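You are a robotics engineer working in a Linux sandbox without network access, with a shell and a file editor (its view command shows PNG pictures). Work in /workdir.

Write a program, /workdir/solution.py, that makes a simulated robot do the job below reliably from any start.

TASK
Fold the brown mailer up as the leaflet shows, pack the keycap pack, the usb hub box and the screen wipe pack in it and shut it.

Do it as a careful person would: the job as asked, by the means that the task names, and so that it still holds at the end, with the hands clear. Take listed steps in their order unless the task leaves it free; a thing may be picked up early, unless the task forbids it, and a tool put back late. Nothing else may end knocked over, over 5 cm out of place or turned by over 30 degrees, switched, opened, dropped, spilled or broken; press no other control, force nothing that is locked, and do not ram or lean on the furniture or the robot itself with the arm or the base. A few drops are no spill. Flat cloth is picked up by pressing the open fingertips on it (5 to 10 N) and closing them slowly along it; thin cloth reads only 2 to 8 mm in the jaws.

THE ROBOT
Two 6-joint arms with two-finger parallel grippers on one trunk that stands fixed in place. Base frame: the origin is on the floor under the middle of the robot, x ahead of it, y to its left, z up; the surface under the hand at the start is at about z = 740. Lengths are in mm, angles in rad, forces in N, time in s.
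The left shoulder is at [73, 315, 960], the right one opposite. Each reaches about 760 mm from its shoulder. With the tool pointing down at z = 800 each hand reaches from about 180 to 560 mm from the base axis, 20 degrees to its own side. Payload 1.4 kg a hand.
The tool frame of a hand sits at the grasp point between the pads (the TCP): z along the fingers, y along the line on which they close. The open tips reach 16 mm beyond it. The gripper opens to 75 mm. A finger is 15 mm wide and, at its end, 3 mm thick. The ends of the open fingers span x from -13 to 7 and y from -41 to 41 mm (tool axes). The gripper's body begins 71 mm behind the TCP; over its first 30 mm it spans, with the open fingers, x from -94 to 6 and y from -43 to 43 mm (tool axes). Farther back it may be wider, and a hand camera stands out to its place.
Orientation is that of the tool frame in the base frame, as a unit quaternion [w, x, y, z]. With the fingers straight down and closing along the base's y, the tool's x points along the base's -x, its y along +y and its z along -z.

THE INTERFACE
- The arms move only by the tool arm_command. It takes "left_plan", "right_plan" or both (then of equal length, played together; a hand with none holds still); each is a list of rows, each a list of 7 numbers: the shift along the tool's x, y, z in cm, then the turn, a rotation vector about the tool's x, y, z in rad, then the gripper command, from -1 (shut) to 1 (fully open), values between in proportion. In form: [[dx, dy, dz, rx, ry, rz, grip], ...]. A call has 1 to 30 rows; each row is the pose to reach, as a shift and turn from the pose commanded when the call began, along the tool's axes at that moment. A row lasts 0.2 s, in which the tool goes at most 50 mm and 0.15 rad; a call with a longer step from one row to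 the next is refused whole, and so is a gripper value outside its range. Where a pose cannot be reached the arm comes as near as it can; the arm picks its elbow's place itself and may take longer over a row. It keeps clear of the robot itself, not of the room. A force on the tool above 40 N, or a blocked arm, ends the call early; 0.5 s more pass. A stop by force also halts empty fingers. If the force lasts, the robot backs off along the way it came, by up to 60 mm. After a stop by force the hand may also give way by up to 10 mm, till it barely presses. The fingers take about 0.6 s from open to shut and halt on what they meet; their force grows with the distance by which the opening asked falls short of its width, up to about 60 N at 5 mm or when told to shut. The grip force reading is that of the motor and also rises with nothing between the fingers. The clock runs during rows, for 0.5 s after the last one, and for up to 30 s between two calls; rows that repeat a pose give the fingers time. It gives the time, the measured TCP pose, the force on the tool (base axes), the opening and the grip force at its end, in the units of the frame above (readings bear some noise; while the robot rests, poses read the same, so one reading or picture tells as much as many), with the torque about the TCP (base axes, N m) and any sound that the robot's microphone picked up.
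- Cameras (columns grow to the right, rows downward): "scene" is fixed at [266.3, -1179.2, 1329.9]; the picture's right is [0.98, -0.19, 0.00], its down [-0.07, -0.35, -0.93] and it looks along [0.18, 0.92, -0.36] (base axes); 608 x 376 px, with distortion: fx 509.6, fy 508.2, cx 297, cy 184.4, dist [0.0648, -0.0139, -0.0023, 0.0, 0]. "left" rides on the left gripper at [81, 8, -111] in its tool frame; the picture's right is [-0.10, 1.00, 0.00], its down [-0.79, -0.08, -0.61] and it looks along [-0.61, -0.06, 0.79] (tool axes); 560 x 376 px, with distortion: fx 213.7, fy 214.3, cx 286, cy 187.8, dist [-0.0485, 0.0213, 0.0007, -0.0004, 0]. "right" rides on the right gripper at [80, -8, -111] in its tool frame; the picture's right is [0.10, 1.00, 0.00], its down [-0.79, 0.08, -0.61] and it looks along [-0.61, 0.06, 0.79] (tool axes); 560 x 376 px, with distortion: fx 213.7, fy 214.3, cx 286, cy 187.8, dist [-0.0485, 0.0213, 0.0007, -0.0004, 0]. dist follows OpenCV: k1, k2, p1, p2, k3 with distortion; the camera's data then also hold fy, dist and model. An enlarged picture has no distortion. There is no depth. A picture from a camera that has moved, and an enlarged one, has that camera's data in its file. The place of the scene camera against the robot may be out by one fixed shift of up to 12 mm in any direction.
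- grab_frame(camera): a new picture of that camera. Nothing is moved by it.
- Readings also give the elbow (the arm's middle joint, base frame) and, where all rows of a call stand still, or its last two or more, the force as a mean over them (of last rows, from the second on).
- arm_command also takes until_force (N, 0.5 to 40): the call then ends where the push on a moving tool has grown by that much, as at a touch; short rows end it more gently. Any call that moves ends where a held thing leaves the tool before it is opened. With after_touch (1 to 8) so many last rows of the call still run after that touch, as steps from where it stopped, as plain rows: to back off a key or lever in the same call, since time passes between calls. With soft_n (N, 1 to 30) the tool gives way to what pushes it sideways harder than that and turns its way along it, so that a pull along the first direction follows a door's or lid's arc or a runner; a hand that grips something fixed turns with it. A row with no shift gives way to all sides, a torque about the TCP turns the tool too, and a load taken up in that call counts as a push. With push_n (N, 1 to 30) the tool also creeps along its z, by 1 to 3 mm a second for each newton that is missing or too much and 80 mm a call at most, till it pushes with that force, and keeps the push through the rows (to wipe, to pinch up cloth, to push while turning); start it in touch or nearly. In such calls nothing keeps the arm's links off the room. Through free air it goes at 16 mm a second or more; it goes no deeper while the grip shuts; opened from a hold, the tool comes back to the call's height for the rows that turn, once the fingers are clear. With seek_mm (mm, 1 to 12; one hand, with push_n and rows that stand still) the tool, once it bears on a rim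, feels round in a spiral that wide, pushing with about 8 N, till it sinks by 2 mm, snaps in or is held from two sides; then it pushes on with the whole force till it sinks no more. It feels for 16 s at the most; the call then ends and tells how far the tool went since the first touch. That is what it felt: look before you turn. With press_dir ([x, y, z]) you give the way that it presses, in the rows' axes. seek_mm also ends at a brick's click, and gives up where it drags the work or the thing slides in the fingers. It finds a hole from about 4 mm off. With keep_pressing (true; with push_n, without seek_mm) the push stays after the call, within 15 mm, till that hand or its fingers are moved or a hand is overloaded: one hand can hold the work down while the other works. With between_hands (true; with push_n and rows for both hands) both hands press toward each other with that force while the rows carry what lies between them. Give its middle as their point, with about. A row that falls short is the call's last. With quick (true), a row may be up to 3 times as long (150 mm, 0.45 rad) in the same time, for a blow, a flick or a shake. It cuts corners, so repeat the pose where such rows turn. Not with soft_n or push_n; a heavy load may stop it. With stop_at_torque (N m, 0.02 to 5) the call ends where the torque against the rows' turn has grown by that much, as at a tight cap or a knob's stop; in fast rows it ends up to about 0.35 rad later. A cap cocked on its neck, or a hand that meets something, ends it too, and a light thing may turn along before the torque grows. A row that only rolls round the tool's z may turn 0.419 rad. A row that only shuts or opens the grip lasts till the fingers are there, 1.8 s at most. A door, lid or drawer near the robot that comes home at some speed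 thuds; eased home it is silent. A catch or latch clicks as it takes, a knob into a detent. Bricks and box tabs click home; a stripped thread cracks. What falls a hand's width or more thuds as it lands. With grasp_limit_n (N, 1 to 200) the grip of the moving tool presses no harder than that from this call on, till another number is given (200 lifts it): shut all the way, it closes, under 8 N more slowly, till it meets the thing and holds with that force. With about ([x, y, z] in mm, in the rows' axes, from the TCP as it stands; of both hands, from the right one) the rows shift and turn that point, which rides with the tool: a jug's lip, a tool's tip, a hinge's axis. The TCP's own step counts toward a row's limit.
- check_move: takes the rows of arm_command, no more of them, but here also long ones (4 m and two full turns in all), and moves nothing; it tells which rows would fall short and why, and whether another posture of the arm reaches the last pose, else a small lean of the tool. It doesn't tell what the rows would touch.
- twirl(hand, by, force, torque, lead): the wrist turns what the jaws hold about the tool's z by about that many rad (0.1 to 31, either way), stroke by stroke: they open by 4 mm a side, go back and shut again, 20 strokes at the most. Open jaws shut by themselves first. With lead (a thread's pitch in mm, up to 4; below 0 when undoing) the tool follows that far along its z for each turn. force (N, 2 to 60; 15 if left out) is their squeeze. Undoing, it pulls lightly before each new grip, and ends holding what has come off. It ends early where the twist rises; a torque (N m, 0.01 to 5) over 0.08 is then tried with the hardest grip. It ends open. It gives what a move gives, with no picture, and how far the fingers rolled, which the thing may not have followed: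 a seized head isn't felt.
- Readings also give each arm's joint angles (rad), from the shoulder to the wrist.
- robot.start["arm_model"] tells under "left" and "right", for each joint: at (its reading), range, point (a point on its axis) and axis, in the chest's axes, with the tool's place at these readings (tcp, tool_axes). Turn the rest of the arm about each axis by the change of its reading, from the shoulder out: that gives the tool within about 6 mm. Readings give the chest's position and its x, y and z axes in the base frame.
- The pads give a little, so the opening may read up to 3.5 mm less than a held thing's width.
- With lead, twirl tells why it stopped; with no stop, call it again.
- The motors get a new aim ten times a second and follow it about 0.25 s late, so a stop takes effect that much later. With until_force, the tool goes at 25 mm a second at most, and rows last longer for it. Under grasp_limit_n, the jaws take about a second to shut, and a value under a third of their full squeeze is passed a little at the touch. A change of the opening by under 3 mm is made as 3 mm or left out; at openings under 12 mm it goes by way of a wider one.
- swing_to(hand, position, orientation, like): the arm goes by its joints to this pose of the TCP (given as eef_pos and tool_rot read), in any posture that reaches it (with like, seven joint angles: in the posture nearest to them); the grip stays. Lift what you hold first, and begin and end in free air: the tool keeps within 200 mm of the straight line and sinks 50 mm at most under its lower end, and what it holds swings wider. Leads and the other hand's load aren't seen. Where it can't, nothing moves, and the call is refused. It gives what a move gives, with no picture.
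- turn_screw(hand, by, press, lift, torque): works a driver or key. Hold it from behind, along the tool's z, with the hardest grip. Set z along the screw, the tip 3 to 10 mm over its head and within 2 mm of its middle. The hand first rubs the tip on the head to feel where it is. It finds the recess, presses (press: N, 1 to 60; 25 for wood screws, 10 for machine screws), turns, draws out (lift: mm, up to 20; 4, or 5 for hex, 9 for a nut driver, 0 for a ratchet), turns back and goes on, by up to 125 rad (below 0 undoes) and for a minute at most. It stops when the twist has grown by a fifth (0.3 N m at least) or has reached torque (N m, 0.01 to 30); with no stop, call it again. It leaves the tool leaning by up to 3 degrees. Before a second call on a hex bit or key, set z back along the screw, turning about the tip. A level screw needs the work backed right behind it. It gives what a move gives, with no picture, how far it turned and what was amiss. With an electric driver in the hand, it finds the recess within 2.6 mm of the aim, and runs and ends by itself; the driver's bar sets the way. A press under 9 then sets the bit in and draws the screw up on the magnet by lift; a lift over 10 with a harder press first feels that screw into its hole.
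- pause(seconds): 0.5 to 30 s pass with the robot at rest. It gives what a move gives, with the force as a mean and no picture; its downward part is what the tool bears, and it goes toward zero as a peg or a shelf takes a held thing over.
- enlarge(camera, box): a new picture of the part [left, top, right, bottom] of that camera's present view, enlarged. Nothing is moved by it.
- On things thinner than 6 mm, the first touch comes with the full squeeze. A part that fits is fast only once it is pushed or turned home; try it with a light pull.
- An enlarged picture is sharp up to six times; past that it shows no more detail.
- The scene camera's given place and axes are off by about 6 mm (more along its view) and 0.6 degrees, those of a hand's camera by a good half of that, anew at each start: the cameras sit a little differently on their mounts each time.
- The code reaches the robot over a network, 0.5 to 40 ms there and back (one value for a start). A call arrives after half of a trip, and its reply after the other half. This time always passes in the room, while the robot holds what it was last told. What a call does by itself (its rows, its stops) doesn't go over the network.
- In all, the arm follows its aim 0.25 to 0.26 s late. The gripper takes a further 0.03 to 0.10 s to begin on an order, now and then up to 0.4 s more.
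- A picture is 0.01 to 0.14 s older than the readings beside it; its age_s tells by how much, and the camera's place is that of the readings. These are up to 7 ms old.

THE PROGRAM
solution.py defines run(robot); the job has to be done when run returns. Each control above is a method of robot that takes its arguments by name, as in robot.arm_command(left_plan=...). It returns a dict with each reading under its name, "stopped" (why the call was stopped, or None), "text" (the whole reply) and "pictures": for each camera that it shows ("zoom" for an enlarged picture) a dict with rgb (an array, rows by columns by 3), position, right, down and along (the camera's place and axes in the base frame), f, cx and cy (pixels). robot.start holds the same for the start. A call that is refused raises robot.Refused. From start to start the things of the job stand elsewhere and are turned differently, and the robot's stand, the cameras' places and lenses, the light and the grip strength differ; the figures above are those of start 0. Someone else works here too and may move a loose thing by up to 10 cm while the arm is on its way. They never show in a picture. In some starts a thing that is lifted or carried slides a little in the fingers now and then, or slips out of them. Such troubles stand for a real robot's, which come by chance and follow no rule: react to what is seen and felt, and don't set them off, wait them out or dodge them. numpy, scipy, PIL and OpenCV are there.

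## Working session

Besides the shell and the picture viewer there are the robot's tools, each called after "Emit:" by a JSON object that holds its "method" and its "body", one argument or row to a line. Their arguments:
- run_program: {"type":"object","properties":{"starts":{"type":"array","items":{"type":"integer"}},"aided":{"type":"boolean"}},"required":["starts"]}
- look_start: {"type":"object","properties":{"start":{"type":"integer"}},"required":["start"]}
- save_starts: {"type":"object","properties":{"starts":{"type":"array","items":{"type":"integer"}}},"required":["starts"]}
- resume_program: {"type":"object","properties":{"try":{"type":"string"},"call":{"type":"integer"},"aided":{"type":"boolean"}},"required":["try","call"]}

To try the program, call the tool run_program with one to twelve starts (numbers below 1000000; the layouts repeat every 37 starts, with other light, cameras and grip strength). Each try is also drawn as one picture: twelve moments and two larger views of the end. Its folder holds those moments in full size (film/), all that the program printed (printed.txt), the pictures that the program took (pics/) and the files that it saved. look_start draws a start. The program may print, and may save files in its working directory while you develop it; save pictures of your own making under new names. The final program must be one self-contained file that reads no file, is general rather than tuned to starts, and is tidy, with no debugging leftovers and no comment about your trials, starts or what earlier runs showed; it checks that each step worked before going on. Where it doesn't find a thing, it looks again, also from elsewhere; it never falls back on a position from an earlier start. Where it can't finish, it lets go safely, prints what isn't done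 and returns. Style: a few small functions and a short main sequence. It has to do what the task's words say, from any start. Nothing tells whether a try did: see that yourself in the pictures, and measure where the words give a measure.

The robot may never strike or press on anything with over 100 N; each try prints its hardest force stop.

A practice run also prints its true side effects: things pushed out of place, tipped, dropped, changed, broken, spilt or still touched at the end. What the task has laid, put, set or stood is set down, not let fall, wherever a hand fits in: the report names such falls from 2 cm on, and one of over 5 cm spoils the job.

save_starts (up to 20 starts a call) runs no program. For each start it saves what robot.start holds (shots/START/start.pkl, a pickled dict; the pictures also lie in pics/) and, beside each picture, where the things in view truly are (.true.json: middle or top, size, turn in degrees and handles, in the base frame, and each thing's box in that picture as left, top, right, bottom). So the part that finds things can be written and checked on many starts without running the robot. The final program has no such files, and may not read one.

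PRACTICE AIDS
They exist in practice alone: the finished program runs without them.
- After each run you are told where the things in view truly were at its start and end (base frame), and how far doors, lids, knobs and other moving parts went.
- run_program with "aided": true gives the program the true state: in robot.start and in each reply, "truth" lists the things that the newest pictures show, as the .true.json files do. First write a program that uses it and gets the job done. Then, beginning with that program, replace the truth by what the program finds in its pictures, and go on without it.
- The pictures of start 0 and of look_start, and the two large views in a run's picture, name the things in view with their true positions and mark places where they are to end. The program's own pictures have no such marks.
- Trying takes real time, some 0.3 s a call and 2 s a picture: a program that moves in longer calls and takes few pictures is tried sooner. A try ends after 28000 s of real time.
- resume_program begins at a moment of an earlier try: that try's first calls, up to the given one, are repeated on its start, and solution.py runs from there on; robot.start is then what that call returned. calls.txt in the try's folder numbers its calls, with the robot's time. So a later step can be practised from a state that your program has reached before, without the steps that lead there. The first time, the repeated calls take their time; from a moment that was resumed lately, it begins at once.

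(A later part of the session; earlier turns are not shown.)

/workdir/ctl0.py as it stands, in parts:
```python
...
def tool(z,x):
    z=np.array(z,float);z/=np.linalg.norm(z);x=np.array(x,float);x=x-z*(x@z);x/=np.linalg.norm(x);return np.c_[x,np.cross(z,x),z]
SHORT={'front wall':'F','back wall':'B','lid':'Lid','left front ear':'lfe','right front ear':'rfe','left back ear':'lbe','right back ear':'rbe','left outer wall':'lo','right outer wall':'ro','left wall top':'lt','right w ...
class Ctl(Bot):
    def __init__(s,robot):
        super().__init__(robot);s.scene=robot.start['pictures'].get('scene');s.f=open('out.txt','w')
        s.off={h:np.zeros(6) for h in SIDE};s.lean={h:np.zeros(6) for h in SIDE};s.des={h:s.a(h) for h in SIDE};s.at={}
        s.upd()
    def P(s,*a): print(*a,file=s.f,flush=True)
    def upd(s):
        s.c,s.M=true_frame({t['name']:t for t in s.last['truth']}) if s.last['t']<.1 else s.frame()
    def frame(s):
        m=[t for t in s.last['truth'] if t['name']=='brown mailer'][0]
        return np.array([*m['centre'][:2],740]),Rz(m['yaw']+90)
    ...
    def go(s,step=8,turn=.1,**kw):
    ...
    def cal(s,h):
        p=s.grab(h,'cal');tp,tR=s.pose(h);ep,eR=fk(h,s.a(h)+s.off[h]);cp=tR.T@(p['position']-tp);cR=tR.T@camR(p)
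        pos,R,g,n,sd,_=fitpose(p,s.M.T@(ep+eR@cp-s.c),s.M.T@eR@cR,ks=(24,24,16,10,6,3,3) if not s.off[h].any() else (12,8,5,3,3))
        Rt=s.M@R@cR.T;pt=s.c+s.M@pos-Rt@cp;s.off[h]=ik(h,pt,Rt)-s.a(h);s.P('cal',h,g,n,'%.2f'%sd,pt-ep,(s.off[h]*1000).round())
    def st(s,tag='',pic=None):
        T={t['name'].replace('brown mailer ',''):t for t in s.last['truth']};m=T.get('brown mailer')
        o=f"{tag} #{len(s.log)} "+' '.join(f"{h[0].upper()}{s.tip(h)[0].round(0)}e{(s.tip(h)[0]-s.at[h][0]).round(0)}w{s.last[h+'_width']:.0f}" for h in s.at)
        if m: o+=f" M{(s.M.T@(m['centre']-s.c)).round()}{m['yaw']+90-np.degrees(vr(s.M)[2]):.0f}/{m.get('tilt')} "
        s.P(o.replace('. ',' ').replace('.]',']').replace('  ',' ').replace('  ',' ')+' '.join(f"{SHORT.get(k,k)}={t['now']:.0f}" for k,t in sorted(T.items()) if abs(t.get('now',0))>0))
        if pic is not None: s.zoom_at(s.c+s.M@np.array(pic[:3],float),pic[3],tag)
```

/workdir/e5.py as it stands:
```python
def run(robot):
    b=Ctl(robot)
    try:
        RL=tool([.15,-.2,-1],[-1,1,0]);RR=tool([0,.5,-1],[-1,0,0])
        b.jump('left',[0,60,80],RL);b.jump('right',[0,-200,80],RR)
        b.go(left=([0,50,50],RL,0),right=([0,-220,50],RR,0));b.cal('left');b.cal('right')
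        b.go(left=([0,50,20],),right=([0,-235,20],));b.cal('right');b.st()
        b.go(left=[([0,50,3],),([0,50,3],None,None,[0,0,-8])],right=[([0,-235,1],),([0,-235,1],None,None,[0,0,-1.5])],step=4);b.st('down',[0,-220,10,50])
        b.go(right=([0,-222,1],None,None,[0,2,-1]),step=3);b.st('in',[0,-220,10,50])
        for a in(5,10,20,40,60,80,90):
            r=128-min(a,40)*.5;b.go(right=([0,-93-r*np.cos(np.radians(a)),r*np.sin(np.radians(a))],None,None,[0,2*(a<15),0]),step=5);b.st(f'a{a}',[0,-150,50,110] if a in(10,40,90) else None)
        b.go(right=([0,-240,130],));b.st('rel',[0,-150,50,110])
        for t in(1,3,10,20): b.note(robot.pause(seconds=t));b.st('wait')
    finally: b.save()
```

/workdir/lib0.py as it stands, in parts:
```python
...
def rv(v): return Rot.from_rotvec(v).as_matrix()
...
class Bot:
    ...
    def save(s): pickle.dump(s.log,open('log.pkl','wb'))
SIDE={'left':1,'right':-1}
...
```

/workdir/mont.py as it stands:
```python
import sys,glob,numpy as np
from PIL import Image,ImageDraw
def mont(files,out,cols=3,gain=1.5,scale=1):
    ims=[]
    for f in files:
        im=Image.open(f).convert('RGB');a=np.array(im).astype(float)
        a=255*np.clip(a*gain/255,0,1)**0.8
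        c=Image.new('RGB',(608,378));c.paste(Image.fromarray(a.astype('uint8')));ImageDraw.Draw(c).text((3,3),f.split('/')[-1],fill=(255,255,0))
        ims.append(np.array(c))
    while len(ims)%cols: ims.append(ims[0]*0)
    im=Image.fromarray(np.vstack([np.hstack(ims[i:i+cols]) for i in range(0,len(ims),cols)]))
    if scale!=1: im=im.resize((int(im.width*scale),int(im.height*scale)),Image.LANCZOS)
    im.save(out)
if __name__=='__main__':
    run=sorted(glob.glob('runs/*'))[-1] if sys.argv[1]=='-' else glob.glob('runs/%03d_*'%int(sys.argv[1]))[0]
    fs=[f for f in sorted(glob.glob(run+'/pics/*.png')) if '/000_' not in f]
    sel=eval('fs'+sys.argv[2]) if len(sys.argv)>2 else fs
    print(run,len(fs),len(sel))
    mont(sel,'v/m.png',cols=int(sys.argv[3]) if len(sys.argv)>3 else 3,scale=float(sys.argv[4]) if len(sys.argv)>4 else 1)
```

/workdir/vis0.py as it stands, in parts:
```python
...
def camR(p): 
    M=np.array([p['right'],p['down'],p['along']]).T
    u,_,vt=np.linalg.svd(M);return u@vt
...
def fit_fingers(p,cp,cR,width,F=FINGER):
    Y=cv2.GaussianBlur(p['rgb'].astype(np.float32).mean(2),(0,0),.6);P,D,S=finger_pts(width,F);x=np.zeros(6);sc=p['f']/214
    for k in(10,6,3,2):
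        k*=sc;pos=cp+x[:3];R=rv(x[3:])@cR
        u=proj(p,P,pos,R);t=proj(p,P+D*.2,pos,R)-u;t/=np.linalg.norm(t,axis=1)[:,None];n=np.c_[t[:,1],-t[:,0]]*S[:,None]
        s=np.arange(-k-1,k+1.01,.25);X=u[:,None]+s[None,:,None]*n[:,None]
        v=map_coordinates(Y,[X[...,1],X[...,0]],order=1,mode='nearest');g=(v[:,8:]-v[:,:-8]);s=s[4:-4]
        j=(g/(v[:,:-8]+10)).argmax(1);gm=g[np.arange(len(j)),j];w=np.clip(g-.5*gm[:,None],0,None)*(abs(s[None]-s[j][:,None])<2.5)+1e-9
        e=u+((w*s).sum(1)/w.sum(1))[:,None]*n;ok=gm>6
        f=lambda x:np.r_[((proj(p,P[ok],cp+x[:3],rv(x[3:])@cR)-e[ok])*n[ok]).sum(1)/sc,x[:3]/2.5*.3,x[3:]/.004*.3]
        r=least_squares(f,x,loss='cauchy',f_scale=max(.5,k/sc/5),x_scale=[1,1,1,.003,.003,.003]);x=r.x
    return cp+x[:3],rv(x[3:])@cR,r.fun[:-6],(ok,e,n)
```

View /workdir/v/m.png

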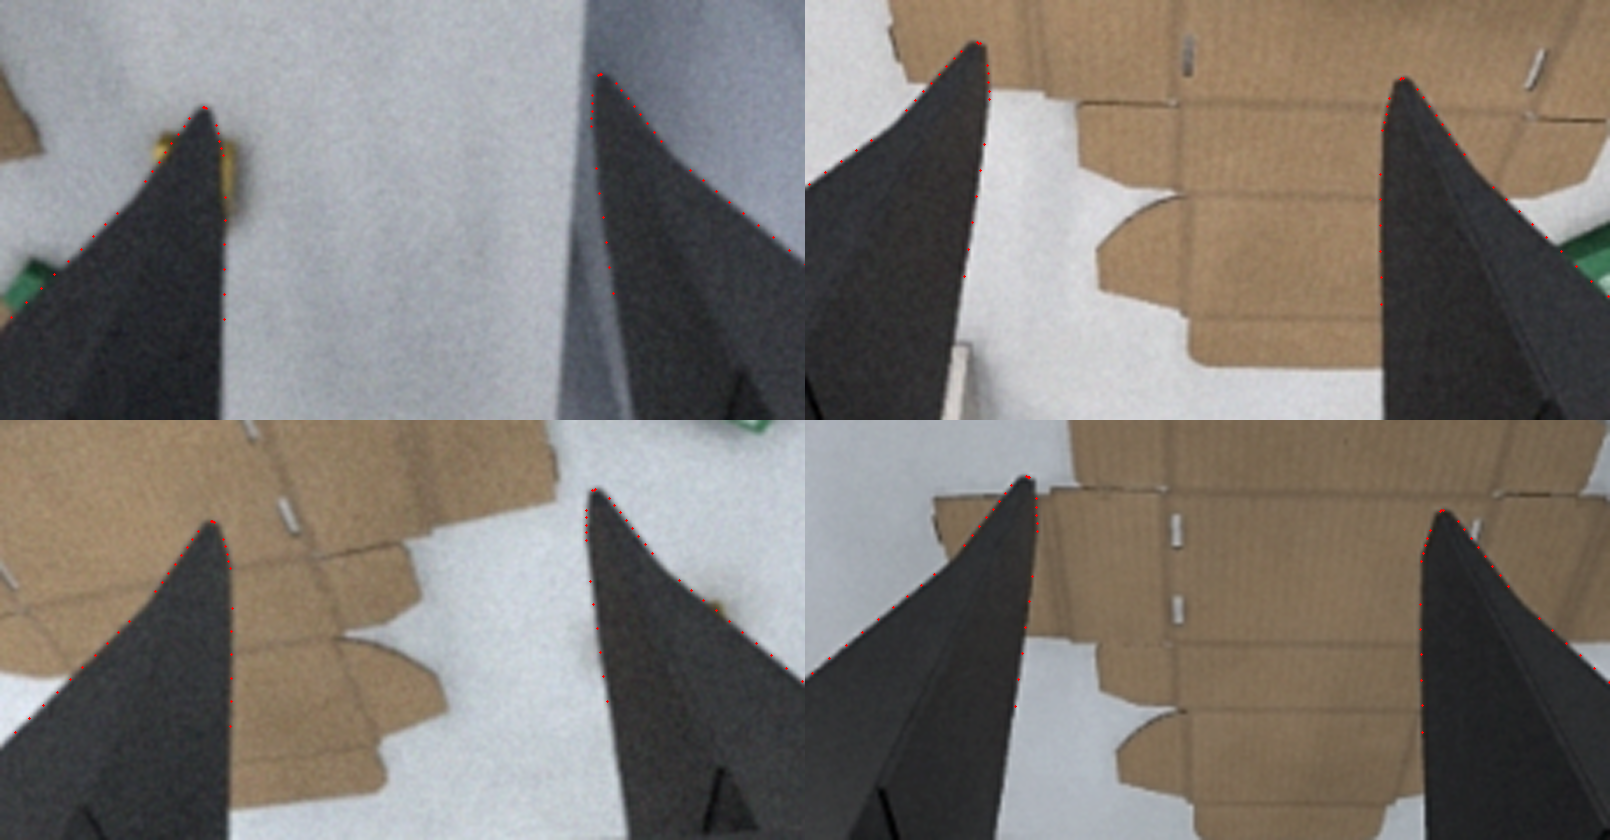

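```bash
cd /workdir && sed -i 's/^FINGER=.*/FINGER=np.array([(-30,1.2,-11),(-7,.3,16),(6,.2,16.9),(6,3.3,18.3),(6,8.2,-9.5),(6,25.5,-51)],float)/; s#x\[:3\]/2.5\*.3,x\[3:\]/.004\*.3#x[:3]/3*.3,x[3:]/.007*.3#' vis0.py && python3 - <<'E'
s=open('/workdir/ctl0.py').read()
s=s.replace("""        s.upd()
""","""        s.cam={}
        if robot.start.get('t',1)>0:
            import base64
            s.__dict__.update(pickle.loads(base64.b64decode(STATE)));s.log=[{'tag':''}]*s.n;return
        s.upd()
        for h in SIDE: s.cam[h]=fit_fingers(robot.start['pictures'][h],np.array(CAM[h][0]),rv(CAM[h][1]),75.1)[:2]
    def note(s,r,tag=''):
        if 'truth' in r: s.truth=r['truth']
        super().note(r,tag);s.keep();return r
    def keep(s):
        d={k:s.__dict__[k] for k in('cmd','off','lean','des','at','cam','c','M','truth')};d['n']=len(s.log)
        d['scene']={k:v for k,v in s.scene.items() if k!='rgb'};d['last']={k:v for k,v in s.last.items() if k not in('pictures','text')}
        s.log[-1]['state']=pickle.dumps(d)
""")
s=s.replace("cp=tR.T@(p['position']-tp);cR=tR.T@camR(p)","cp,cR=s.cam[h]")
s=s.replace("(s.off[h]*1000).round())\n","(s.off[h]*1000).round());s.keep()\n")
s=s.replace("for t in s.last['truth']};m=","for t in s.truth};m=").replace("for t in s.last['truth'] if","for t in s.truth if")
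s=s.replace("class Ctl","CAM={'left':([81,9.3,-111],[-.49643,-.54753,1.60171]),'right':([80.4,-8.2,-110.5],[-.53342,-.48378,1.41539])}\nclass Ctl")
open('/workdir/ctl0.py','w').write(s)
E
cat > mk.sh <<'E'
(cat lib0.py; grep -v '^from lib0' vis0.py; cat ctl0.py $1) > solution.py
if [ -n "$2" ]; then python3 -c "
import pickle,base64,glob
print('STATE=',base64.b64encode(pickle.load(open(glob.glob('runs/*$2*/log.pkl')[0],'rb'))[$3-1]['state']))" >> solution.py; fi
E
cat > o.sh <<'E'
cat $(ls -d runs/* | tail -1)/out.txt; python3 - "$@" <<'P'
import sys,glob,pickle,os
from mont import mont
from PIL import Image
run=sorted(glob.glob('runs/*'))[-1];L=pickle.load(open(run+'/log.pkl','rb'));fs=[];os.makedirs('/tmp/p',exist_ok=True)
for i,l in enumerate(L):
    if l.get('pics') and l['tag']!='cal':
        f=f"/tmp/p/{i+1}_{l['tag']}.png";Image.fromarray(list(l['pics'].values())[0]['rgb']).save(f);fs.append(f)
if len(sys.argv)>1: fs=eval('fs'+sys.argv[1])
print(run,len(fs))
mont(fs,'v/m.png',cols=3 if len(fs)<=9 else 4,scale=.8 if len(fs)<=9 else .7)
P
E
sh mk.sh e5.py
```

```text
(no output)
```

Emit:
{"method": "run_program", "body": {
  "starts": [14],
  "aided": true
}}

```text
start 14: the program ran to its end; ended at 62 s after 27 calls; force stops 0; side effects: parcel is still touched; picture: runs/009_start14/film.png
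truly, at the start (base frame, mm): brown mailer middle [391.0, -1.0, 741.0], turned -85.0 degrees; keycap pack middle [450.0, 319.0, 749.0], turned -15.0 degrees; brown mailer inside top [395.0, -1.0, 743.0], turned -85.0 degrees; usb hub box middle [552.0, 203.0, 749.0], turned -135.0 degrees; screen wipe pack middle [459.0, -332.0, 748.0], turned -82.0 degrees; brown mailer right front ear middle [314.0, -123.0, 741.0], turned to -0.0 degrees (shut 90.0, open 0.0); brown mailer right outer wall middle [402.0, -126.0, 741.0], turned to -0.0 degrees (shut 90.0, open 0.0); brown mailer front wall middle [304.0, -9.0, 741.0], turned to -0.0 degrees (shut 90.0, open 0.0); brown mailer right wall top middle [404.0, -161.0, 741.0], turned to 0.0 degrees (shut 90.0, open 0.0); brown mailer right inner wall middle [407.0, -195.0, 741.0], turned to 0.0 degrees (shut 90.0, open 0.0); brown mailer right back ear middle [487.0, -109.0, 741.0], turned to 0.0 degrees (shut 90.0, open 0.0); brown mailer back wall middle [479.0, 6.0, 741.0], turned to -0.0 degrees (shut 90.0, open 0.0); brown mailer left front ear middle [295.0, 106.0, 741.0], turned to -0.0 degrees (shut 90.0, open 0.0); brown mailer left outer wall middle [381.0, 123.0, 741.0], turned to -0.0 degrees (shut 90.0, open 0.0); brown mailer right lid wing middle [574.0, -92.0, 741.0], turned to 0.0 degrees (shut 90.0, open 0.0); brown mailer left wall top middle [378.0, 158.0, 741.0], turned to 0.0 degrees (shut 90.0, open 0.0)
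truly, at the end (base frame, mm): brown mailer middle [391.0, -1.0, 741.0], turned -85.0 degrees; keycap pack middle [450.0, 319.0, 749.0], turned -15.0 degrees; brown mailer inside top [395.0, -1.0, 743.0], turned -85.0 degrees; usb hub box middle [552.0, 203.0, 749.0], turned -135.0 degrees; screen wipe pack middle [459.0, -332.0, 748.0], turned -82.0 degrees; brown mailer left outer wall middle [381.0, 123.0, 741.0], turned to 0.0 degrees (shut 90.0, open 0.0); brown mailer front wall middle [304.0, -9.0, 741.0], turned to 0.0 degrees (shut 90.0, open 0.0); brown mailer left front ear middle [295.0, 106.0, 741.0], turned to 0.0 degrees (shut 90.0, open 0.0); brown mailer left wall top middle [378.0, 158.0, 741.0], turned to -0.0 degrees (shut 90.0, open 0.0); brown mailer back wall middle [479.0, 6.0, 741.0], turned to -0.0 degrees (shut 90.0, open 0.0); brown mailer left back ear middle [468.0, 120.0, 741.0], turned to 0.0 degrees (shut 90.0, open 0.0); brown mailer left inner wall middle [375.0, 192.0, 741.0], turned to -0.0 degrees (shut 90.0, open 0.0); brown mailer right inner wall middle [407.0, -195.0, 741.0], turned to 0.0 degrees (shut 90.0, open 0.0); brown mailer right wall top middle [404.0, -161.0, 741.0], turned to -0.0 degrees (shut 90.0, open 0.0); brown mailer right outer wall middle [402.0, -126.0, 741.0], turned to -0.0 degrees (shut 90.0, open 0.0); brown mailer left lid wing middle [556.0, 118.0, 741.0], turned to 0.0 degrees (shut 90.0, open 0.0)
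truly, parts that move: brown mailer right front ear turns from 90 (shut) to 0 (open) degrees: -0 at the start, -0 to -0 on the way, -0 at the end; brown mailer right outer wall turns from 90 (shut) to 0 (open) degrees: -0 at the start, -0 to -0 on the way, -0 at the end; brown mailer front wall turns from 90 (shut) to 0 (open) degrees: -0 at the start, -0 to -0 on the way, 0 at the end; brown mailer right wall top turns from 90 (shut) to 0 (open) degrees: 0 at the start, 0 to 0 on the way, -0 at the end; brown mailer right inner wall turns from 90 (shut) to 0 (open) degrees: 0 at the start, 0 to 0 on the way, 0 at the end; brown mailer right back ear turns from 90 (shut) to 0 (open) degrees: 0 at the start, 0 to 0 on the way, -0 at the end; brown mailer back wall turns from 90 (shut) to 0 (open) degrees: -0 at the start, -0 to -0 on the way, -0 at the end; brown mailer left front ear turns from 90 (shut) to 0 (open) degrees: -0 at the start, -0 to -0 on the way, 0 at the end
```

```bash
cd /workdir && sh o.sh
```

```text
cal left 344 344 0.25 [2.91 4.02 1.45] [  1.  14. -32.  39.  31.  -8.]
cal right 347 356 0.25 [1.02 1.44 1.06] [  2. -45.  64. -76.  12. -29.]
cal right 292 298 0.21 [ 0.27  0.33 -0.21] [  2. -43.  63. -77.  14. -28.]
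 #7 L[-0 50 19]e[-0 0 -1]w0 R[ -1 -235 19]e[-1 -0 -1]w0 M[-0 0 1]0/0 
down #8 L[-2 51 4]e[-2 1 1]w0 R[ -5 -236 2]e[-5 -1 1]w0 M[-0 0 1]0/0 
in #10 L[-2 51 4]e[-2 1 1]w0 R[ 1 -221 3]e[1 1 2]w0 M[-0 0 1]0/0 
a5 #12 L[-2 51 4]e[-2 1 1]w0 R[ -3 -211 12]e[-3 7 1]w0 M[-0 0 1]0/0 
a10 #13 L[-2 51 4]e[-2 1 1]w0 R[ -4 -207 22]e[-4 7 1]w0 M[-0 0 1]0/0 
a20 #15 L[-2 51 4]e[-2 1 1]w0 R[ 0 -202 42]e[0 2 2]w0 M[-0 0 1]0/0 
a40 #16 L[-2 51 4]e[-2 1 1]w0 R[ -0 -174 71]e[-0 2 1]w0 M[-0 0 1]0/0 
a60 #18 L[-2 51 4]e[-2 1 1]w0 R[ -1 -147 93]e[-1 0 -1]w0 M[-0 0 1]0/0 
a80 #19 L[-2 51 4]e[-2 1 1]w0 R[ -1 -114 105]e[-1 -2 -1]w0 M[-0 0 1]0/0 
a90 #20 L[-2 51 4]e[-2 1 1]w0 R[ -0 -94 107]e[-0 -1 -1]w0 M[-0 0 1]0/0 
rel #22 L[-2 51 4]e[-2 1 1]w0 R[ -1 -238 130]e[-1 2 0]w0 M[-0 0 1]0/0 
wait #24 L[-2 51 4]e[-2 1 1]w0 R[ -1 -238 130]e[-1 2 -0]w0 M[-0 0 1]0/0 
wait #25 L[-2 51 4]e[-2 1 1]w0 R[ -1 -238 130]e[-1 2 -0]w0 M[-0 0 1]0/0 
wait #26 L[-2 51 4]e[-2 1 1]w0 R[ -1 -238 130]e[-1 2 -0]w0 M[-0 0 1]0/0 
wait #27 L[-2 51 4]e[-2 1 1]w0 R[ -1 -238 130]e[-1 2 -0]w0 M[-0 0 1]0/0 
runs/009_start14 6
```

View /workdir/v/m.png

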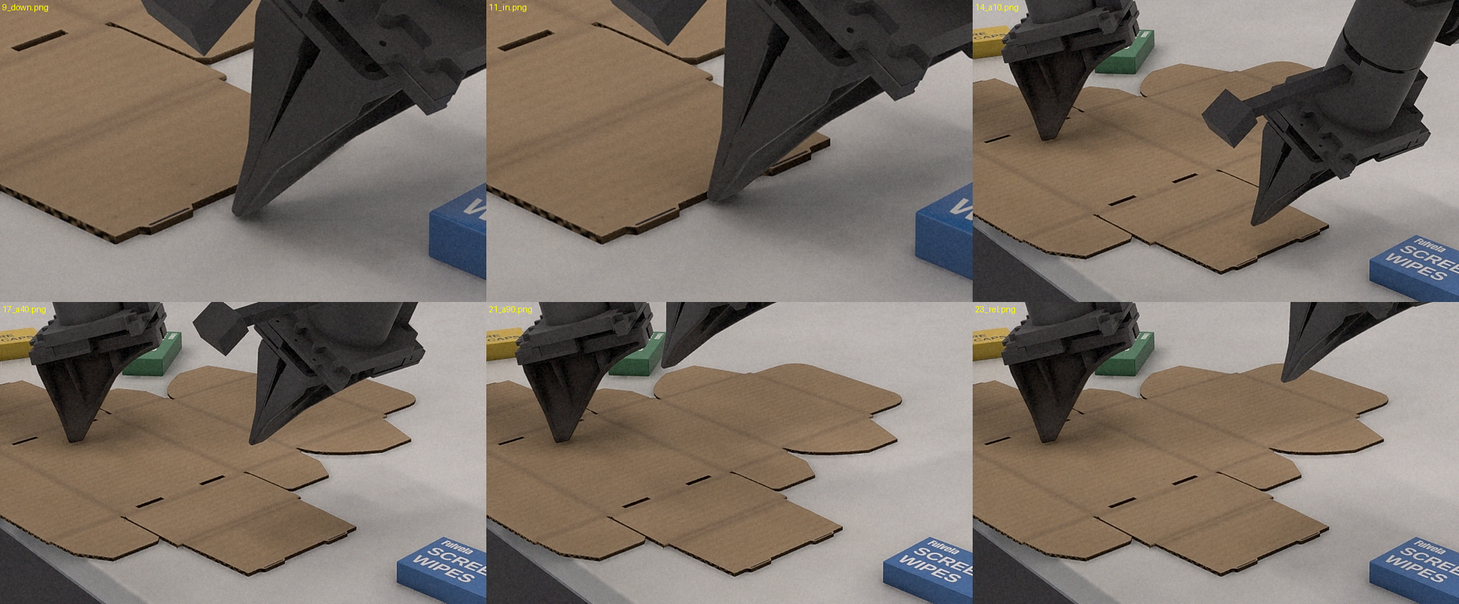

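```bash
cd /workdir && cat > e6.py <<'E'
def run(robot):
    b=Ctl(robot)
    try:
        for name,RR in [('flat27',tool([0,.5,-1],[-1,0,0])),('flat0',tool([0,0,-1],[-1,0,0])),('flat50',tool([0,1.2,-1],[-1,0,0])),('flat-10',tool([0,-.18,-1],[-1,0,0]))]:
          for F in(3,7):
            b.go(right=[([0,-238,25],RR,0)],step=12)
            b.go(right=[([0,-233,1],),([0,-233,1],None,None,[0,0,-4]),([0,-226,1],None,None,[0,2,-4]),([0,-226,1],None,None,[0,F,-4]),([0,-226,1],None,None,[0,F,-3])],step=4);b.st(name+'in%d'%F,[0,-220,10,30] if F==3 else None)
            b.go(right=([0,-225,3],None,None,[0,F,0]),step=1);b.st('  up')
            b.go(right=([0,-224,15],None,None,[0,F,0]),step=3);b.st('  up',[0,-200,10,60] if F==7 else None)
            b.go(right=([0,-240,15],));b.st('  rel')
    finally: b.save()
E
sh mk.sh e6.py 009 8
```

```text
(no output)
```

Emit:
{"method": "resume_program", "body": {
  "try": "009_start14",
  "call": 8,
  "aided": true
}}

```text
start 14: the program ran to its end; ended at 71 s after 48 calls; force stops 0; side effects: parcel is still touched; picture: runs/010_start14/film.png
truly, at the start (base frame, mm): brown mailer middle [391.0, -1.0, 741.0], turned -85.0 degrees; keycap pack middle [450.0, 319.0, 749.0], turned -15.0 degrees; brown mailer inside top [395.0, -1.0, 743.0], turned -85.0 degrees; usb hub box middle [552.0, 203.0, 749.0], turned -135.0 degrees; screen wipe pack middle [459.0, -332.0, 748.0], turned -82.0 degrees; brown mailer right front ear middle [314.0, -123.0, 741.0], turned to -0.0 degrees (shut 90.0, open 0.0); brown mailer right outer wall middle [402.0, -126.0, 741.0], turned to -0.0 degrees (shut 90.0, open 0.0); brown mailer front wall middle [304.0, -9.0, 741.0], turned to -0.0 degrees (shut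 90.0, open 0.0); brown mailer right wall top middle [404.0, -161.0, 741.0], turned to 0.0 degrees (shut 90.0, open 0.0); brown mailer right inner wall middle [407.0, -195.0, 741.0], turned to 0.0 degrees (shut 90.0, open 0.0); brown mailer right back ear middle [487.0, -109.0, 741.0], turned to 0.0 degrees (shut 90.0, open 0.0); brown mailer back wall middle [479.0, 6.0, 741.0], turned to -0.0 degrees (shut 90.0, open 0.0); brown mailer left front ear middle [295.0, 106.0, 741.0], turned to -0.0 degrees (shut 90.0, open 0.0); brown mailer left outer wall middle [381.0, 123.0, 741.0], turned to -0.0 degrees (shut 90.0, open 0.0); brown mailer right lid wing middle [574.0, -92.0, 741.0], turned to 0.0 degrees (shut 90.0, open 0.0); brown mailer left wall top middle [378.0, 158.0, 741.0], turned to 0.0 degrees (shut 90.0, open 0.0)
truly, at the end (base frame, mm): brown mailer middle [391.0, 4.0, 741.0], turned -85.0 degrees; keycap pack middle [450.0, 319.0, 749.0], turned -15.0 degrees; brown mailer inside top [395.0, 4.0, 743.0], turned -85.0 degrees; usb hub box middle [552.0, 203.0, 749.0], turned -135.0 degrees; screen wipe pack middle [459.0, -332.0, 748.0], turned -82.0 degrees; brown mailer right inner wall middle [409.0, -190.0, 743.0], turned to 0.7 degrees (shut 90.0, open 0.0); brown mailer left outer wall middle [380.0, 128.0, 742.0], turned to 0.0 degrees (shut 90.0, open 0.0); brown mailer right wall top middle [406.0, -156.0, 742.0], turned to 0.6 degrees (shut 90.0, open 0.0); brown mailer front wall middle [304.0, -4.0, 742.0], turned to 0.0 degrees (shut 90.0, open 0.0); brown mailer left front ear middle [295.0, 110.0, 742.0], turned to 0.0 degrees (shut 90.0, open 0.0); brown mailer back wall middle [479.0, 12.0, 742.0], turned to 0.0 degrees (shut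 90.0, open 0.0); brown mailer left wall top middle [377.0, 163.0, 742.0], turned to -0.0 degrees (shut 90.0, open 0.0); brown mailer left back ear middle [467.0, 126.0, 742.0], turned to 0.0 degrees (shut 90.0, open 0.0); brown mailer right outer wall middle [403.0, -121.0, 742.0], turned to 0.3 degrees (shut 90.0, open 0.0); brown mailer left inner wall middle [374.0, 197.0, 742.0], turned to -0.0 degrees (shut 90.0, open 0.0); brown mailer right front ear middle [316.0, -119.0, 742.0], turned to 0.0 degrees (shut 90.0, open 0.0)
truly, parts that move: brown mailer right front ear turns from 90 (shut) to 0 (open) degrees: -0 at the start, -0 to -0 on the way, 0 at the end; brown mailer right outer wall turns from 90 (shut) to 0 (open) degrees: -0 at the start, -0 to 3.3 on the way, 0.3 at the end; brown mailer front wall turns from 90 (shut) to 0 (open) degrees: -0 at the start, -0 to -0 on the way, 0 at the end; brown mailer right wall top turns from 90 (shut) to 0 (open) degrees: 0 at the start, -0.1 to 5.9 on the way, 0.6 at the end; brown mailer right inner wall turns from 90 (shut) to 0 (open) degrees: 0 at the start, 0 to 5.9 on the way, 0.7 at the end; brown mailer right back ear turns from 90 (shut) to 0 (open) degrees: 0 at the start, 0 to 0 on the way, 0 at the end; brown mailer back wall turns from 90 (shut) to 0 (open) degrees: -0 at the start, -0 to -0 on the way, 0 at the end; brown mailer left front ear turns from 90 (shut) to 0 (open) degrees: -0 at the start, -0 to -0 on the way, 0 at the end
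```

```bash
cd /workdir && sh o.sh
```

```text
flat27in3 #10 L[-2 51 4]e[-2 1 1]w0 R[ -0 -235 3]e[-0 -9 2]w0 M[-0 0 1]0/0 
 up #12 L[-2 51 4]e[-2 1 1]w0 R[ -1 -221 4]e[-1 4 1]w0 M[-0 0 1]0/0 
 up #13 L[-2 51 4]e[-2 1 1]w0 R[ -6 -212 18]e[-6 12 3]w0 M[-0 0 1]0/0 
 rel #14 L[-2 51 4]e[-2 1 1]w0 R[ 1 -241 16]e[ 1 -1 1]w0 M[-0 0 1]0/0 
flat27in7 #16 L[-2 51 4]e[-2 1 1]w0 R[ 4 -219 4]e[4 7 3]w0 M[-0 1 1]0/0 
 up #17 L[-2 51 4]e[-2 1 1]w0 R[ 3 -218 5]e[3 7 2]w0 M[-0 1 1]0/0 
 up #18 L[-2 51 4]e[-2 1 1]w0 R[ -5 -190 25]e[-5 34 10]w0 M[-0 1 1]0/0 
 rel #20 L[-2 51 4]e[-2 1 1]w0 R[ -1 -241 16]e[-1 -1 1]w0 M[-0 1 1]0/0 
flat0in3 #22 L[-2 51 4]e[-2 1 1]w0 R[ -1 -232 1]e[-1 -6 0]w0 M[-0 1 1]0/0 
 up #24 L[-2 51 4]e[-2 1 1]w0 R[ -0 -222 5]e[-0 3 2]w0 M[-0 1 1]0/0 ri=0 ro=1 rt=0
 up #25 L[-2 51 4]e[-2 1 1]w0 R[ -0 -222 14]e[-0 2 -1]w0 M[-0 1 1]0/0 ri=2 ro=3 rt=2
 rel #26 L[-2 51 4]e[-2 1 1]w0 R[ 1 -241 14]e[ 1 -1 -1]w0 M[-0 1 1]0/0 ri=1 ro=0 rt=1
flat0in7 #28 L[-1 51 4]e[-1 1 1]w0 R[ -0 -230 1]e[-0 -4 0]w0 M[-0 1 1]0/0 ri=1 ro=0 rt=1
 up #29 L[-2 52 4]e[-2 2 1]w0 R[ 1 -220 3]e[ 1 5 -0]w0 M[-0 1 1]0/0 ri=2 rt=2
 up #30 L[-2 52 4]e[-2 2 1]w0 R[ 1 -220 15]e[1 4 0]w0 M[-0 1 1]0/0 ri=5 ro=2 rt=5
 rel #32 L[-2 52 4]e[-2 2 1]w0 R[ -1 -240 15]e[-1 0 -0]w0 M[-0 1 1]0/0 ri=1 ro=0 rt=1
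flat50in3 #34 L[-2 52 4]e[-2 2 1]w0 R[ 1 -231 5]e[ 1 -5 4]w0 M[-0 1 1]0/0 ri=1 ro=0 rt=1
 up #36 L[-2 52 5]e[-2 2 2]w0 R[ 2 -218 7]e[2 7 4]w0 M[-0 1 1]0/0 ri=1 rt=1
 up #37 L[-2 52 4]e[-2 2 1]w0 R[ -4 -212 21]e[-4 12 6]w0 M[-0 1 1]0/0 ri=1 rt=0
 rel #38 L[-2 52 4]e[-2 2 1]w0 R[ 1 -242 15]e[ 1 -2 -0]w0 M[-0 1 1]0/0 ri=1 rt=0
flat50in7 #40 L[-2 52 5]e[-2 2 2]w0 R[ 4 -216 7]e[ 4 10 6]w0 M[0 2 1]0/0 ri=0 rt=-0
 up #41 L[-2 52 5]e[-2 2 2]w0 R[ 4 -216 8]e[4 9 5]w0 M[0 2 1]0/0 ri=0 rt=-0
 up #42 L[-2 52 5]e[-2 2 2]w0 R[ -3 -197 33]e[-3 27 18]w0 M[0 2 1]0/0 ri=0 ro=0 rt=-0
 rel #44 L[-2 52 5]e[-2 2 2]w0 R[ 2 -242 16]e[ 2 -2 1]w0 M[0 2 1]0/0 ri=0 ro=0 rt=-0
flat-10in3 #46 L[-2 52 5]e[-2 2 2]w0 R[ 0 -232 2]e[ 0 -6 1]w0 M[0 2 1]0/0 ri=0 ro=0 rt=-0
 up #48 L[-2 52 5]e[-2 2 2]w0 R[ -1 -222 2]e[-1 3 -1]w0 M[0 2 1]0/0 ri=0 ro=0
 up #49 L[-2 52 5]e[-2 2 2]w0 R[ -1 -221 14]e[-1 3 -1]w0 M[0 2 1]0/0 ri=2 ro=3 rt=2
 rel #50 L[-2 52 5]e[-2 2 2]w0 R[ -1 -241 13]e[-1 -1 -2]w0 M[0 2 1]0/0 ri=1 ro=0 rt=1
flat-10in7 #52 L[-2 52 5]e[-2 2 2]w0 R[ 1 -222 2]e[1 4 1]w0 M[0 2 1]0/0 ri=1 ro=0 rt=1
 up #53 L[-2 52 5]e[-2 2 2]w0 R[ 1 -221 3]e[ 1 4 -0]w0 M[0 2 1]0/0 ri=1 ro=0 rt=1
 up #54 L[-2 53 4]e[-2 3 1]w0 R[ 3 -217 14]e[ 3 7 -1]w0 M[0 5 1]0/0 ri=6 ro=1 rt=6
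 rel #56 L[-2 53 4]e[-2 3 1]w0 R[ 1 -238 13]e[ 1 2 -2]w0 M[0 5 1]0/0 ri=1 ro=0 rt=1
runs/010_start14 8
```

View /workdir/v/m.png

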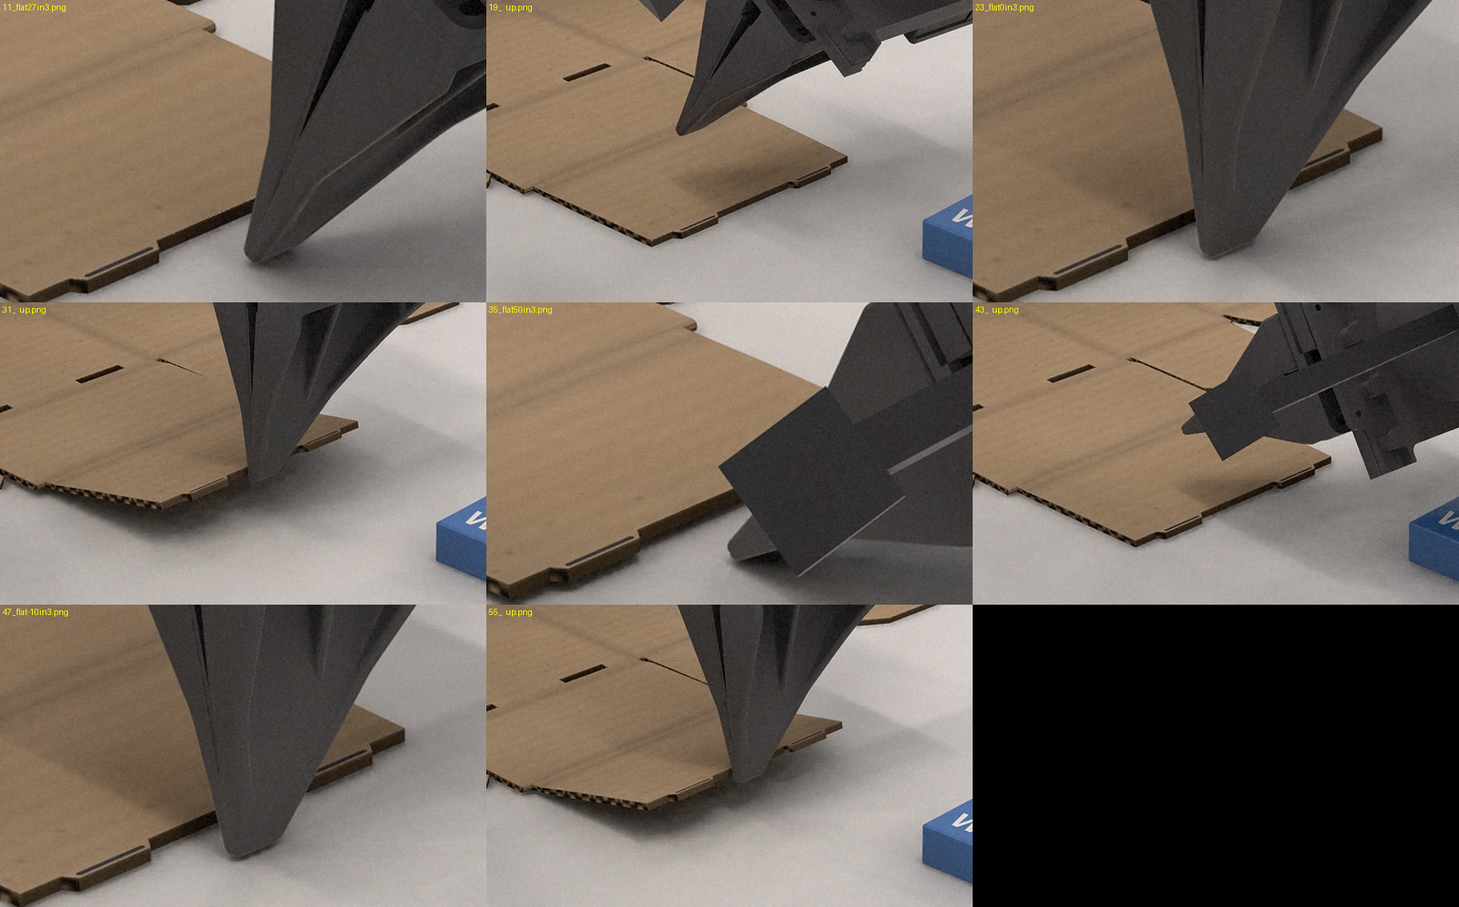

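```bash
cd /workdir && cat >> ctl0.py <<'E'
    def ang(s,n): return ([t['now'] for t in s.truth if t['name']=='brown mailer '+n]+[None])[0]
def cs(a): return np.cos(np.radians(a))
def sn(a): return np.sin(np.radians(a))
E
cat > e7.py <<'E'
def run(robot):
    b=Ctl(robot)
    try:
        b.go(left=[([0,50,15],),([30,60,15],),([30,60,3],),([30,60,3],None,None,[0,0,-8])])
        RR=lambda l:tool([sn(l),0,-cs(l)],[0,-1,0]);v=-55
        b.go(right=[([0,-238,35],),([-127,v,25],RR(0))],step=15);b.cal('right')
        b.go(right=[([-127,v,1],),([-127,v,1],None,None,[0,0,-2]),([-122,v,1],None,None,[3,0,-2]),([-122,v,1],None,None,[4,0,-1])],step=4);b.st('in')
        pt=lambda a,r:[-56.5-r*cs(a)-3,v,1+r*sn(a)]
        b.go(right=[([-122,v,3],None,None,[4,0,0]),(pt(15,62),None,None,[4,0,0])],step=2);b.st('15')
        b.go(right=[(pt(30,62),RR(10),None,[3,0,-1])],step=3);b.st('30',[-80,-40,30,70])
        b.go(right=[(pt(45,55),RR(25),None,[2,0,-1])],step=3);b.st('45',[-80,-40,30,70])
        b.go(right=[(pt(60,45),RR(25))],step=3);b.st('60')
        for A in(90,115,135,160):
            b.go(right=[(pt(a,48),RR(25)) for a in np.arange(60,A+1,5)],step=5);b.st(f'push{A}',[-60,-40,30,90]);b.P(b.last['right_contact_force'],b.last['right_wrist_torque'])
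            b.go(right=[(pt(a,48),RR(35)) for a in np.arange(A,34,-10)],step=8);b.st('rel')
            for t in(2,20): b.note(robot.pause(seconds=t));b.st('wait')
        b.st('end',[-60,-40,30,90])
    finally: b.save()
E
sh mk.sh e7.py 009 8
```

```text
(no output)
```

Emit:
{"method": "resume_program", "body": {
  "try": "009_start14",
  "call": 8,
  "aided": true
}}

```text
start 14: the program ran to its end; ended at 150 s after 31 calls; force stops 0; side effects: parcel is still touched; picture: runs/011_start14/film.png
truly, at the start (base frame, mm): brown mailer middle [391.0, -1.0, 741.0], turned -85.0 degrees; keycap pack middle [450.0, 319.0, 749.0], turned -15.0 degrees; brown mailer inside top [395.0, -1.0, 743.0], turned -85.0 degrees; usb hub box middle [552.0, 203.0, 749.0], turned -135.0 degrees; screen wipe pack middle [459.0, -332.0, 748.0], turned -82.0 degrees; brown mailer right front ear middle [314.0, -123.0, 741.0], turned to -0.0 degrees (shut 90.0, open 0.0); brown mailer right outer wall middle [402.0, -126.0, 741.0], turned to -0.0 degrees (shut 90.0, open 0.0); brown mailer front wall middle [304.0, -9.0, 741.0], turned to -0.0 degrees (shut 90.0, open 0.0); brown mailer right wall top middle [404.0, -161.0, 741.0], turned to 0.0 degrees (shut 90.0, open 0.0); brown mailer right inner wall middle [407.0, -195.0, 741.0], turned to 0.0 degrees (shut 90.0, open 0.0); brown mailer right back ear middle [487.0, -109.0, 741.0], turned to 0.0 degrees (shut 90.0, open 0.0); brown mailer back wall middle [479.0, 6.0, 741.0], turned to -0.0 degrees (shut 90.0, open 0.0); brown mailer left front ear middle [295.0, 106.0, 741.0], turned to -0.0 degrees (shut 90.0, open 0.0); brown mailer left outer wall middle [381.0, 123.0, 741.0], turned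 to -0.0 degrees (shut 90.0, open 0.0); brown mailer right lid wing middle [574.0, -92.0, 741.0], turned to 0.0 degrees (shut 90.0, open 0.0); brown mailer left wall top middle [378.0, 158.0, 741.0], turned to 0.0 degrees (shut 90.0, open 0.0)
truly, at the end (base frame, mm): brown mailer middle [396.0, -3.0, 741.0], turned -82.0 degrees; keycap pack middle [450.0, 319.0, 749.0], turned -15.0 degrees; brown mailer inside top [400.0, -2.0, 743.0], turned -82.0 degrees; usb hub box middle [552.0, 203.0, 749.0], turned -135.0 degrees; screen wipe pack middle [459.0, -332.0, 748.0], turned -82.0 degrees; brown mailer left outer wall middle [380.0, 121.0, 742.0], turned to 0.0 degrees (shut 90.0, open 0.0); brown mailer front wall middle [310.0, -14.0, 742.0], turned to 0.5 degrees (shut 90.0, open 0.0); brown mailer left back ear middle [467.0, 123.0, 742.0], turned to 0.0 degrees (shut 90.0, open 0.0); brown mailer right front ear middle [326.0, -128.0, 742.0], turned to -0.0 degrees (shut 90.0, open 0.0); brown mailer back wall middle [484.0, 9.0, 741.0], turned to 0.0 degrees (shut 90.0, open 0.0); brown mailer left wall top middle [375.0, 156.0, 742.0], turned to -0.0 degrees (shut 90.0, open 0.0); brown mailer left front ear middle [295.0, 100.0, 742.0], turned to -0.0 degrees (shut 90.0, open 0.0); brown mailer left inner wall middle [371.0, 190.0, 742.0], turned to -0.0 degrees (shut 90.0, open 0.0); brown mailer right outer wall middle [413.0, -127.0, 741.0], turned to -0.0 degrees (shut 90.0, open 0.0); brown mailer left lid wing middle [556.0, 125.0, 742.0], turned to 0.0 degrees (shut 90.0, open 0.0); brown mailer lid middle [569.0, 21.0, 741.0], turned to -0.0 degrees (shut 90.0, open 0.0)
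truly, parts that move: brown mailer right front ear turns from 90 (shut) to 0 (open) degrees: -0 at the start, -0 to -0 on the way, -0 at the end; brown mailer right outer wall turns from 90 (shut) to 0 (open) degrees: -0 at the start, -0 to -0 on the way, -0 at the end; brown mailer front wall turns from 90 (shut) to 0 (open) degrees: -0 at the start, -0 to 0.6 on the way, 0.5 at the end; brown mailer right wall top turns from 90 (shut) to 0 (open) degrees: 0 at the start, 0 to 0 on the way, 0 at the end; brown mailer right inner wall turns from 90 (shut) to 0 (open) degrees: 0 at the start, 0 to 0 on the way, -0 at the end; brown mailer right back ear turns from 90 (shut) to 0 (open) degrees: 0 at the start, 0 to 0 on the way, 0 at the end; brown mailer back wall turns from 90 (shut) to 0 (open) degrees: -0 at the start, -0 to -0 on the way, 0 at the end; brown mailer left front ear turns from 90 (shut) to 0 (open) degrees: -0 at the start, -0 to -0 on the way, -0 at the end
```

```bash
cd /workdir && sh o.sh
```

```text
cal right 79 79 0.26 [-0.6   7.47  3.64] [ 13. -30.  21. -42.  18.  -0.]
in #12 L[27 65 4]e[-3 5 1]w0 R[-113 -60 -1]e[ 9 -5 -2]w0 M[ 3 -1 1]1/0 F=1
15 #13 L[28 64 4]e[-2 4 1]w0 R[-92 -51 24]e[28 4 7]w0 M[ 5 -2 1]3/0 F=1
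30 #14 L[28 64 4]e[-2 4 1]w0 R[-93 -49 35]e[20 6 3]w0 M[ 5 -2 1]3/0 F=1
45 #16 L[28 64 4]e[-2 4 1]w0 R[-91 -53 42]e[7 2 2]w0 M[ 5 -2 1]3/0 F=1
60 #18 L[27 64 4]e[-3 4 1]w0 R[-80 -52 40]e[ 2 3 -0]w0 M[ 5 -2 1]3/0 F=1
push90 #19 L[28 64 4]e[-2 4 1]w0 R[-61 -56 48]e[-2 -1 -1]w0 M[ 5 -2 1]3/0 F=1
[-5.5, -4.7, 0.8] [0.06, -0.14, -0.1]
rel #21 L[28 64 4]e[-2 4 1]w0 R[-96 -56 31]e[-0 -1 -0]w0 M[ 5 -2 1]3/0 F=1
wait #22 L[28 64 4]e[-2 4 1]w0 R[-97 -56 31]e[-1 -1 -1]w0 M[ 5 -2 1]3/0 F=1
wait #23 L[28 64 4]e[-2 4 1]w0 R[-97 -56 31]e[-1 -1 -1]w0 M[ 5 -2 1]3/0 F=1
push115 #24 L[28 64 4]e[-2 4 1]w0 R[-39 -54 44]e[ 0 1 -1]w0 M[ 5 -2 1]3/0 F=1
[-5.4, -5.5, 2.2] [-0.08, 0.0, -0.07]
rel #26 L[28 64 4]e[-2 4 1]w0 R[-100 -57 28]e[-1 -2 -1]w0 M[ 5 -2 1]3/0 F=1
wait #27 L[28 64 4]e[-2 4 1]w0 R[-99 -56 28]e[-0 -1 -0]w0 M[ 5 -2 1]3/0 F=1
wait #28 L[28 64 4]e[-2 4 1]w0 R[-99 -56 28]e[-0 -1 -0]w0 M[ 5 -2 1]3/0 F=1
push135 #29 L[28 64 4]e[-2 4 1]w0 R[-26 -54 34]e[-1 1 -0]w0 M[ 5 -2 1]3/0 F=1
[-5.3, -5.2, 2.7] [-0.07, 0.0, -0.1]
rel #31 L[28 63 5]e[-2 3 2]w0 R[-99 -56 28]e[ 0 -1 -1]w0 M[ 5 -2 1]3/0 F=1
wait #32 L[28 63 5]e[-2 3 2]w0 R[-98 -55 28]e[ 1 -0 -1]w0 M[ 5 -2 1]3/0 F=1
wait #33 L[28 63 5]e[-2 3 2]w0 R[-98 -55 28]e[ 1 -0 -1]w0 M[ 5 -2 1]3/0 F=1
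['right hand out of reach, approached as far as the arm can: row 23 (row 23: the arm would meet the other arm; short by 4.0 mm and 0.0 rad)']
push160 #34 L[28 63 5]e[-2 3 2]w0 R[-21 -54 28]e[-6 1 11]w0 M[ 5 -2 1]3/0 F=1
[-5.9, -4.1, 3.1] [-0.1, -0.01, -0.12]
rel #36 L[28 63 5]e[-2 3 2]w0 R[-103 -56 41]e[-6 -1 10]w0 M[ 5 -2 1]3/0 F=1
wait #37 L[28 63 5]e[-2 3 2]w0 R[-102 -56 42]e[-6 -1 10]w0 M[ 5 -2 1]3/0 F=1
wait #38 L[28 63 5]e[-2 3 2]w0 R[-102 -56 42]e[-6 -1 10]w0 M[ 5 -2 1]3/0 F=0
end #38 L[28 63 5]e[-2 3 2]w0 R[-102 -56 42]e[-6 -1 10]w0 M[ 5 -2 1]3/0 F=0
runs/011_start14 7
```

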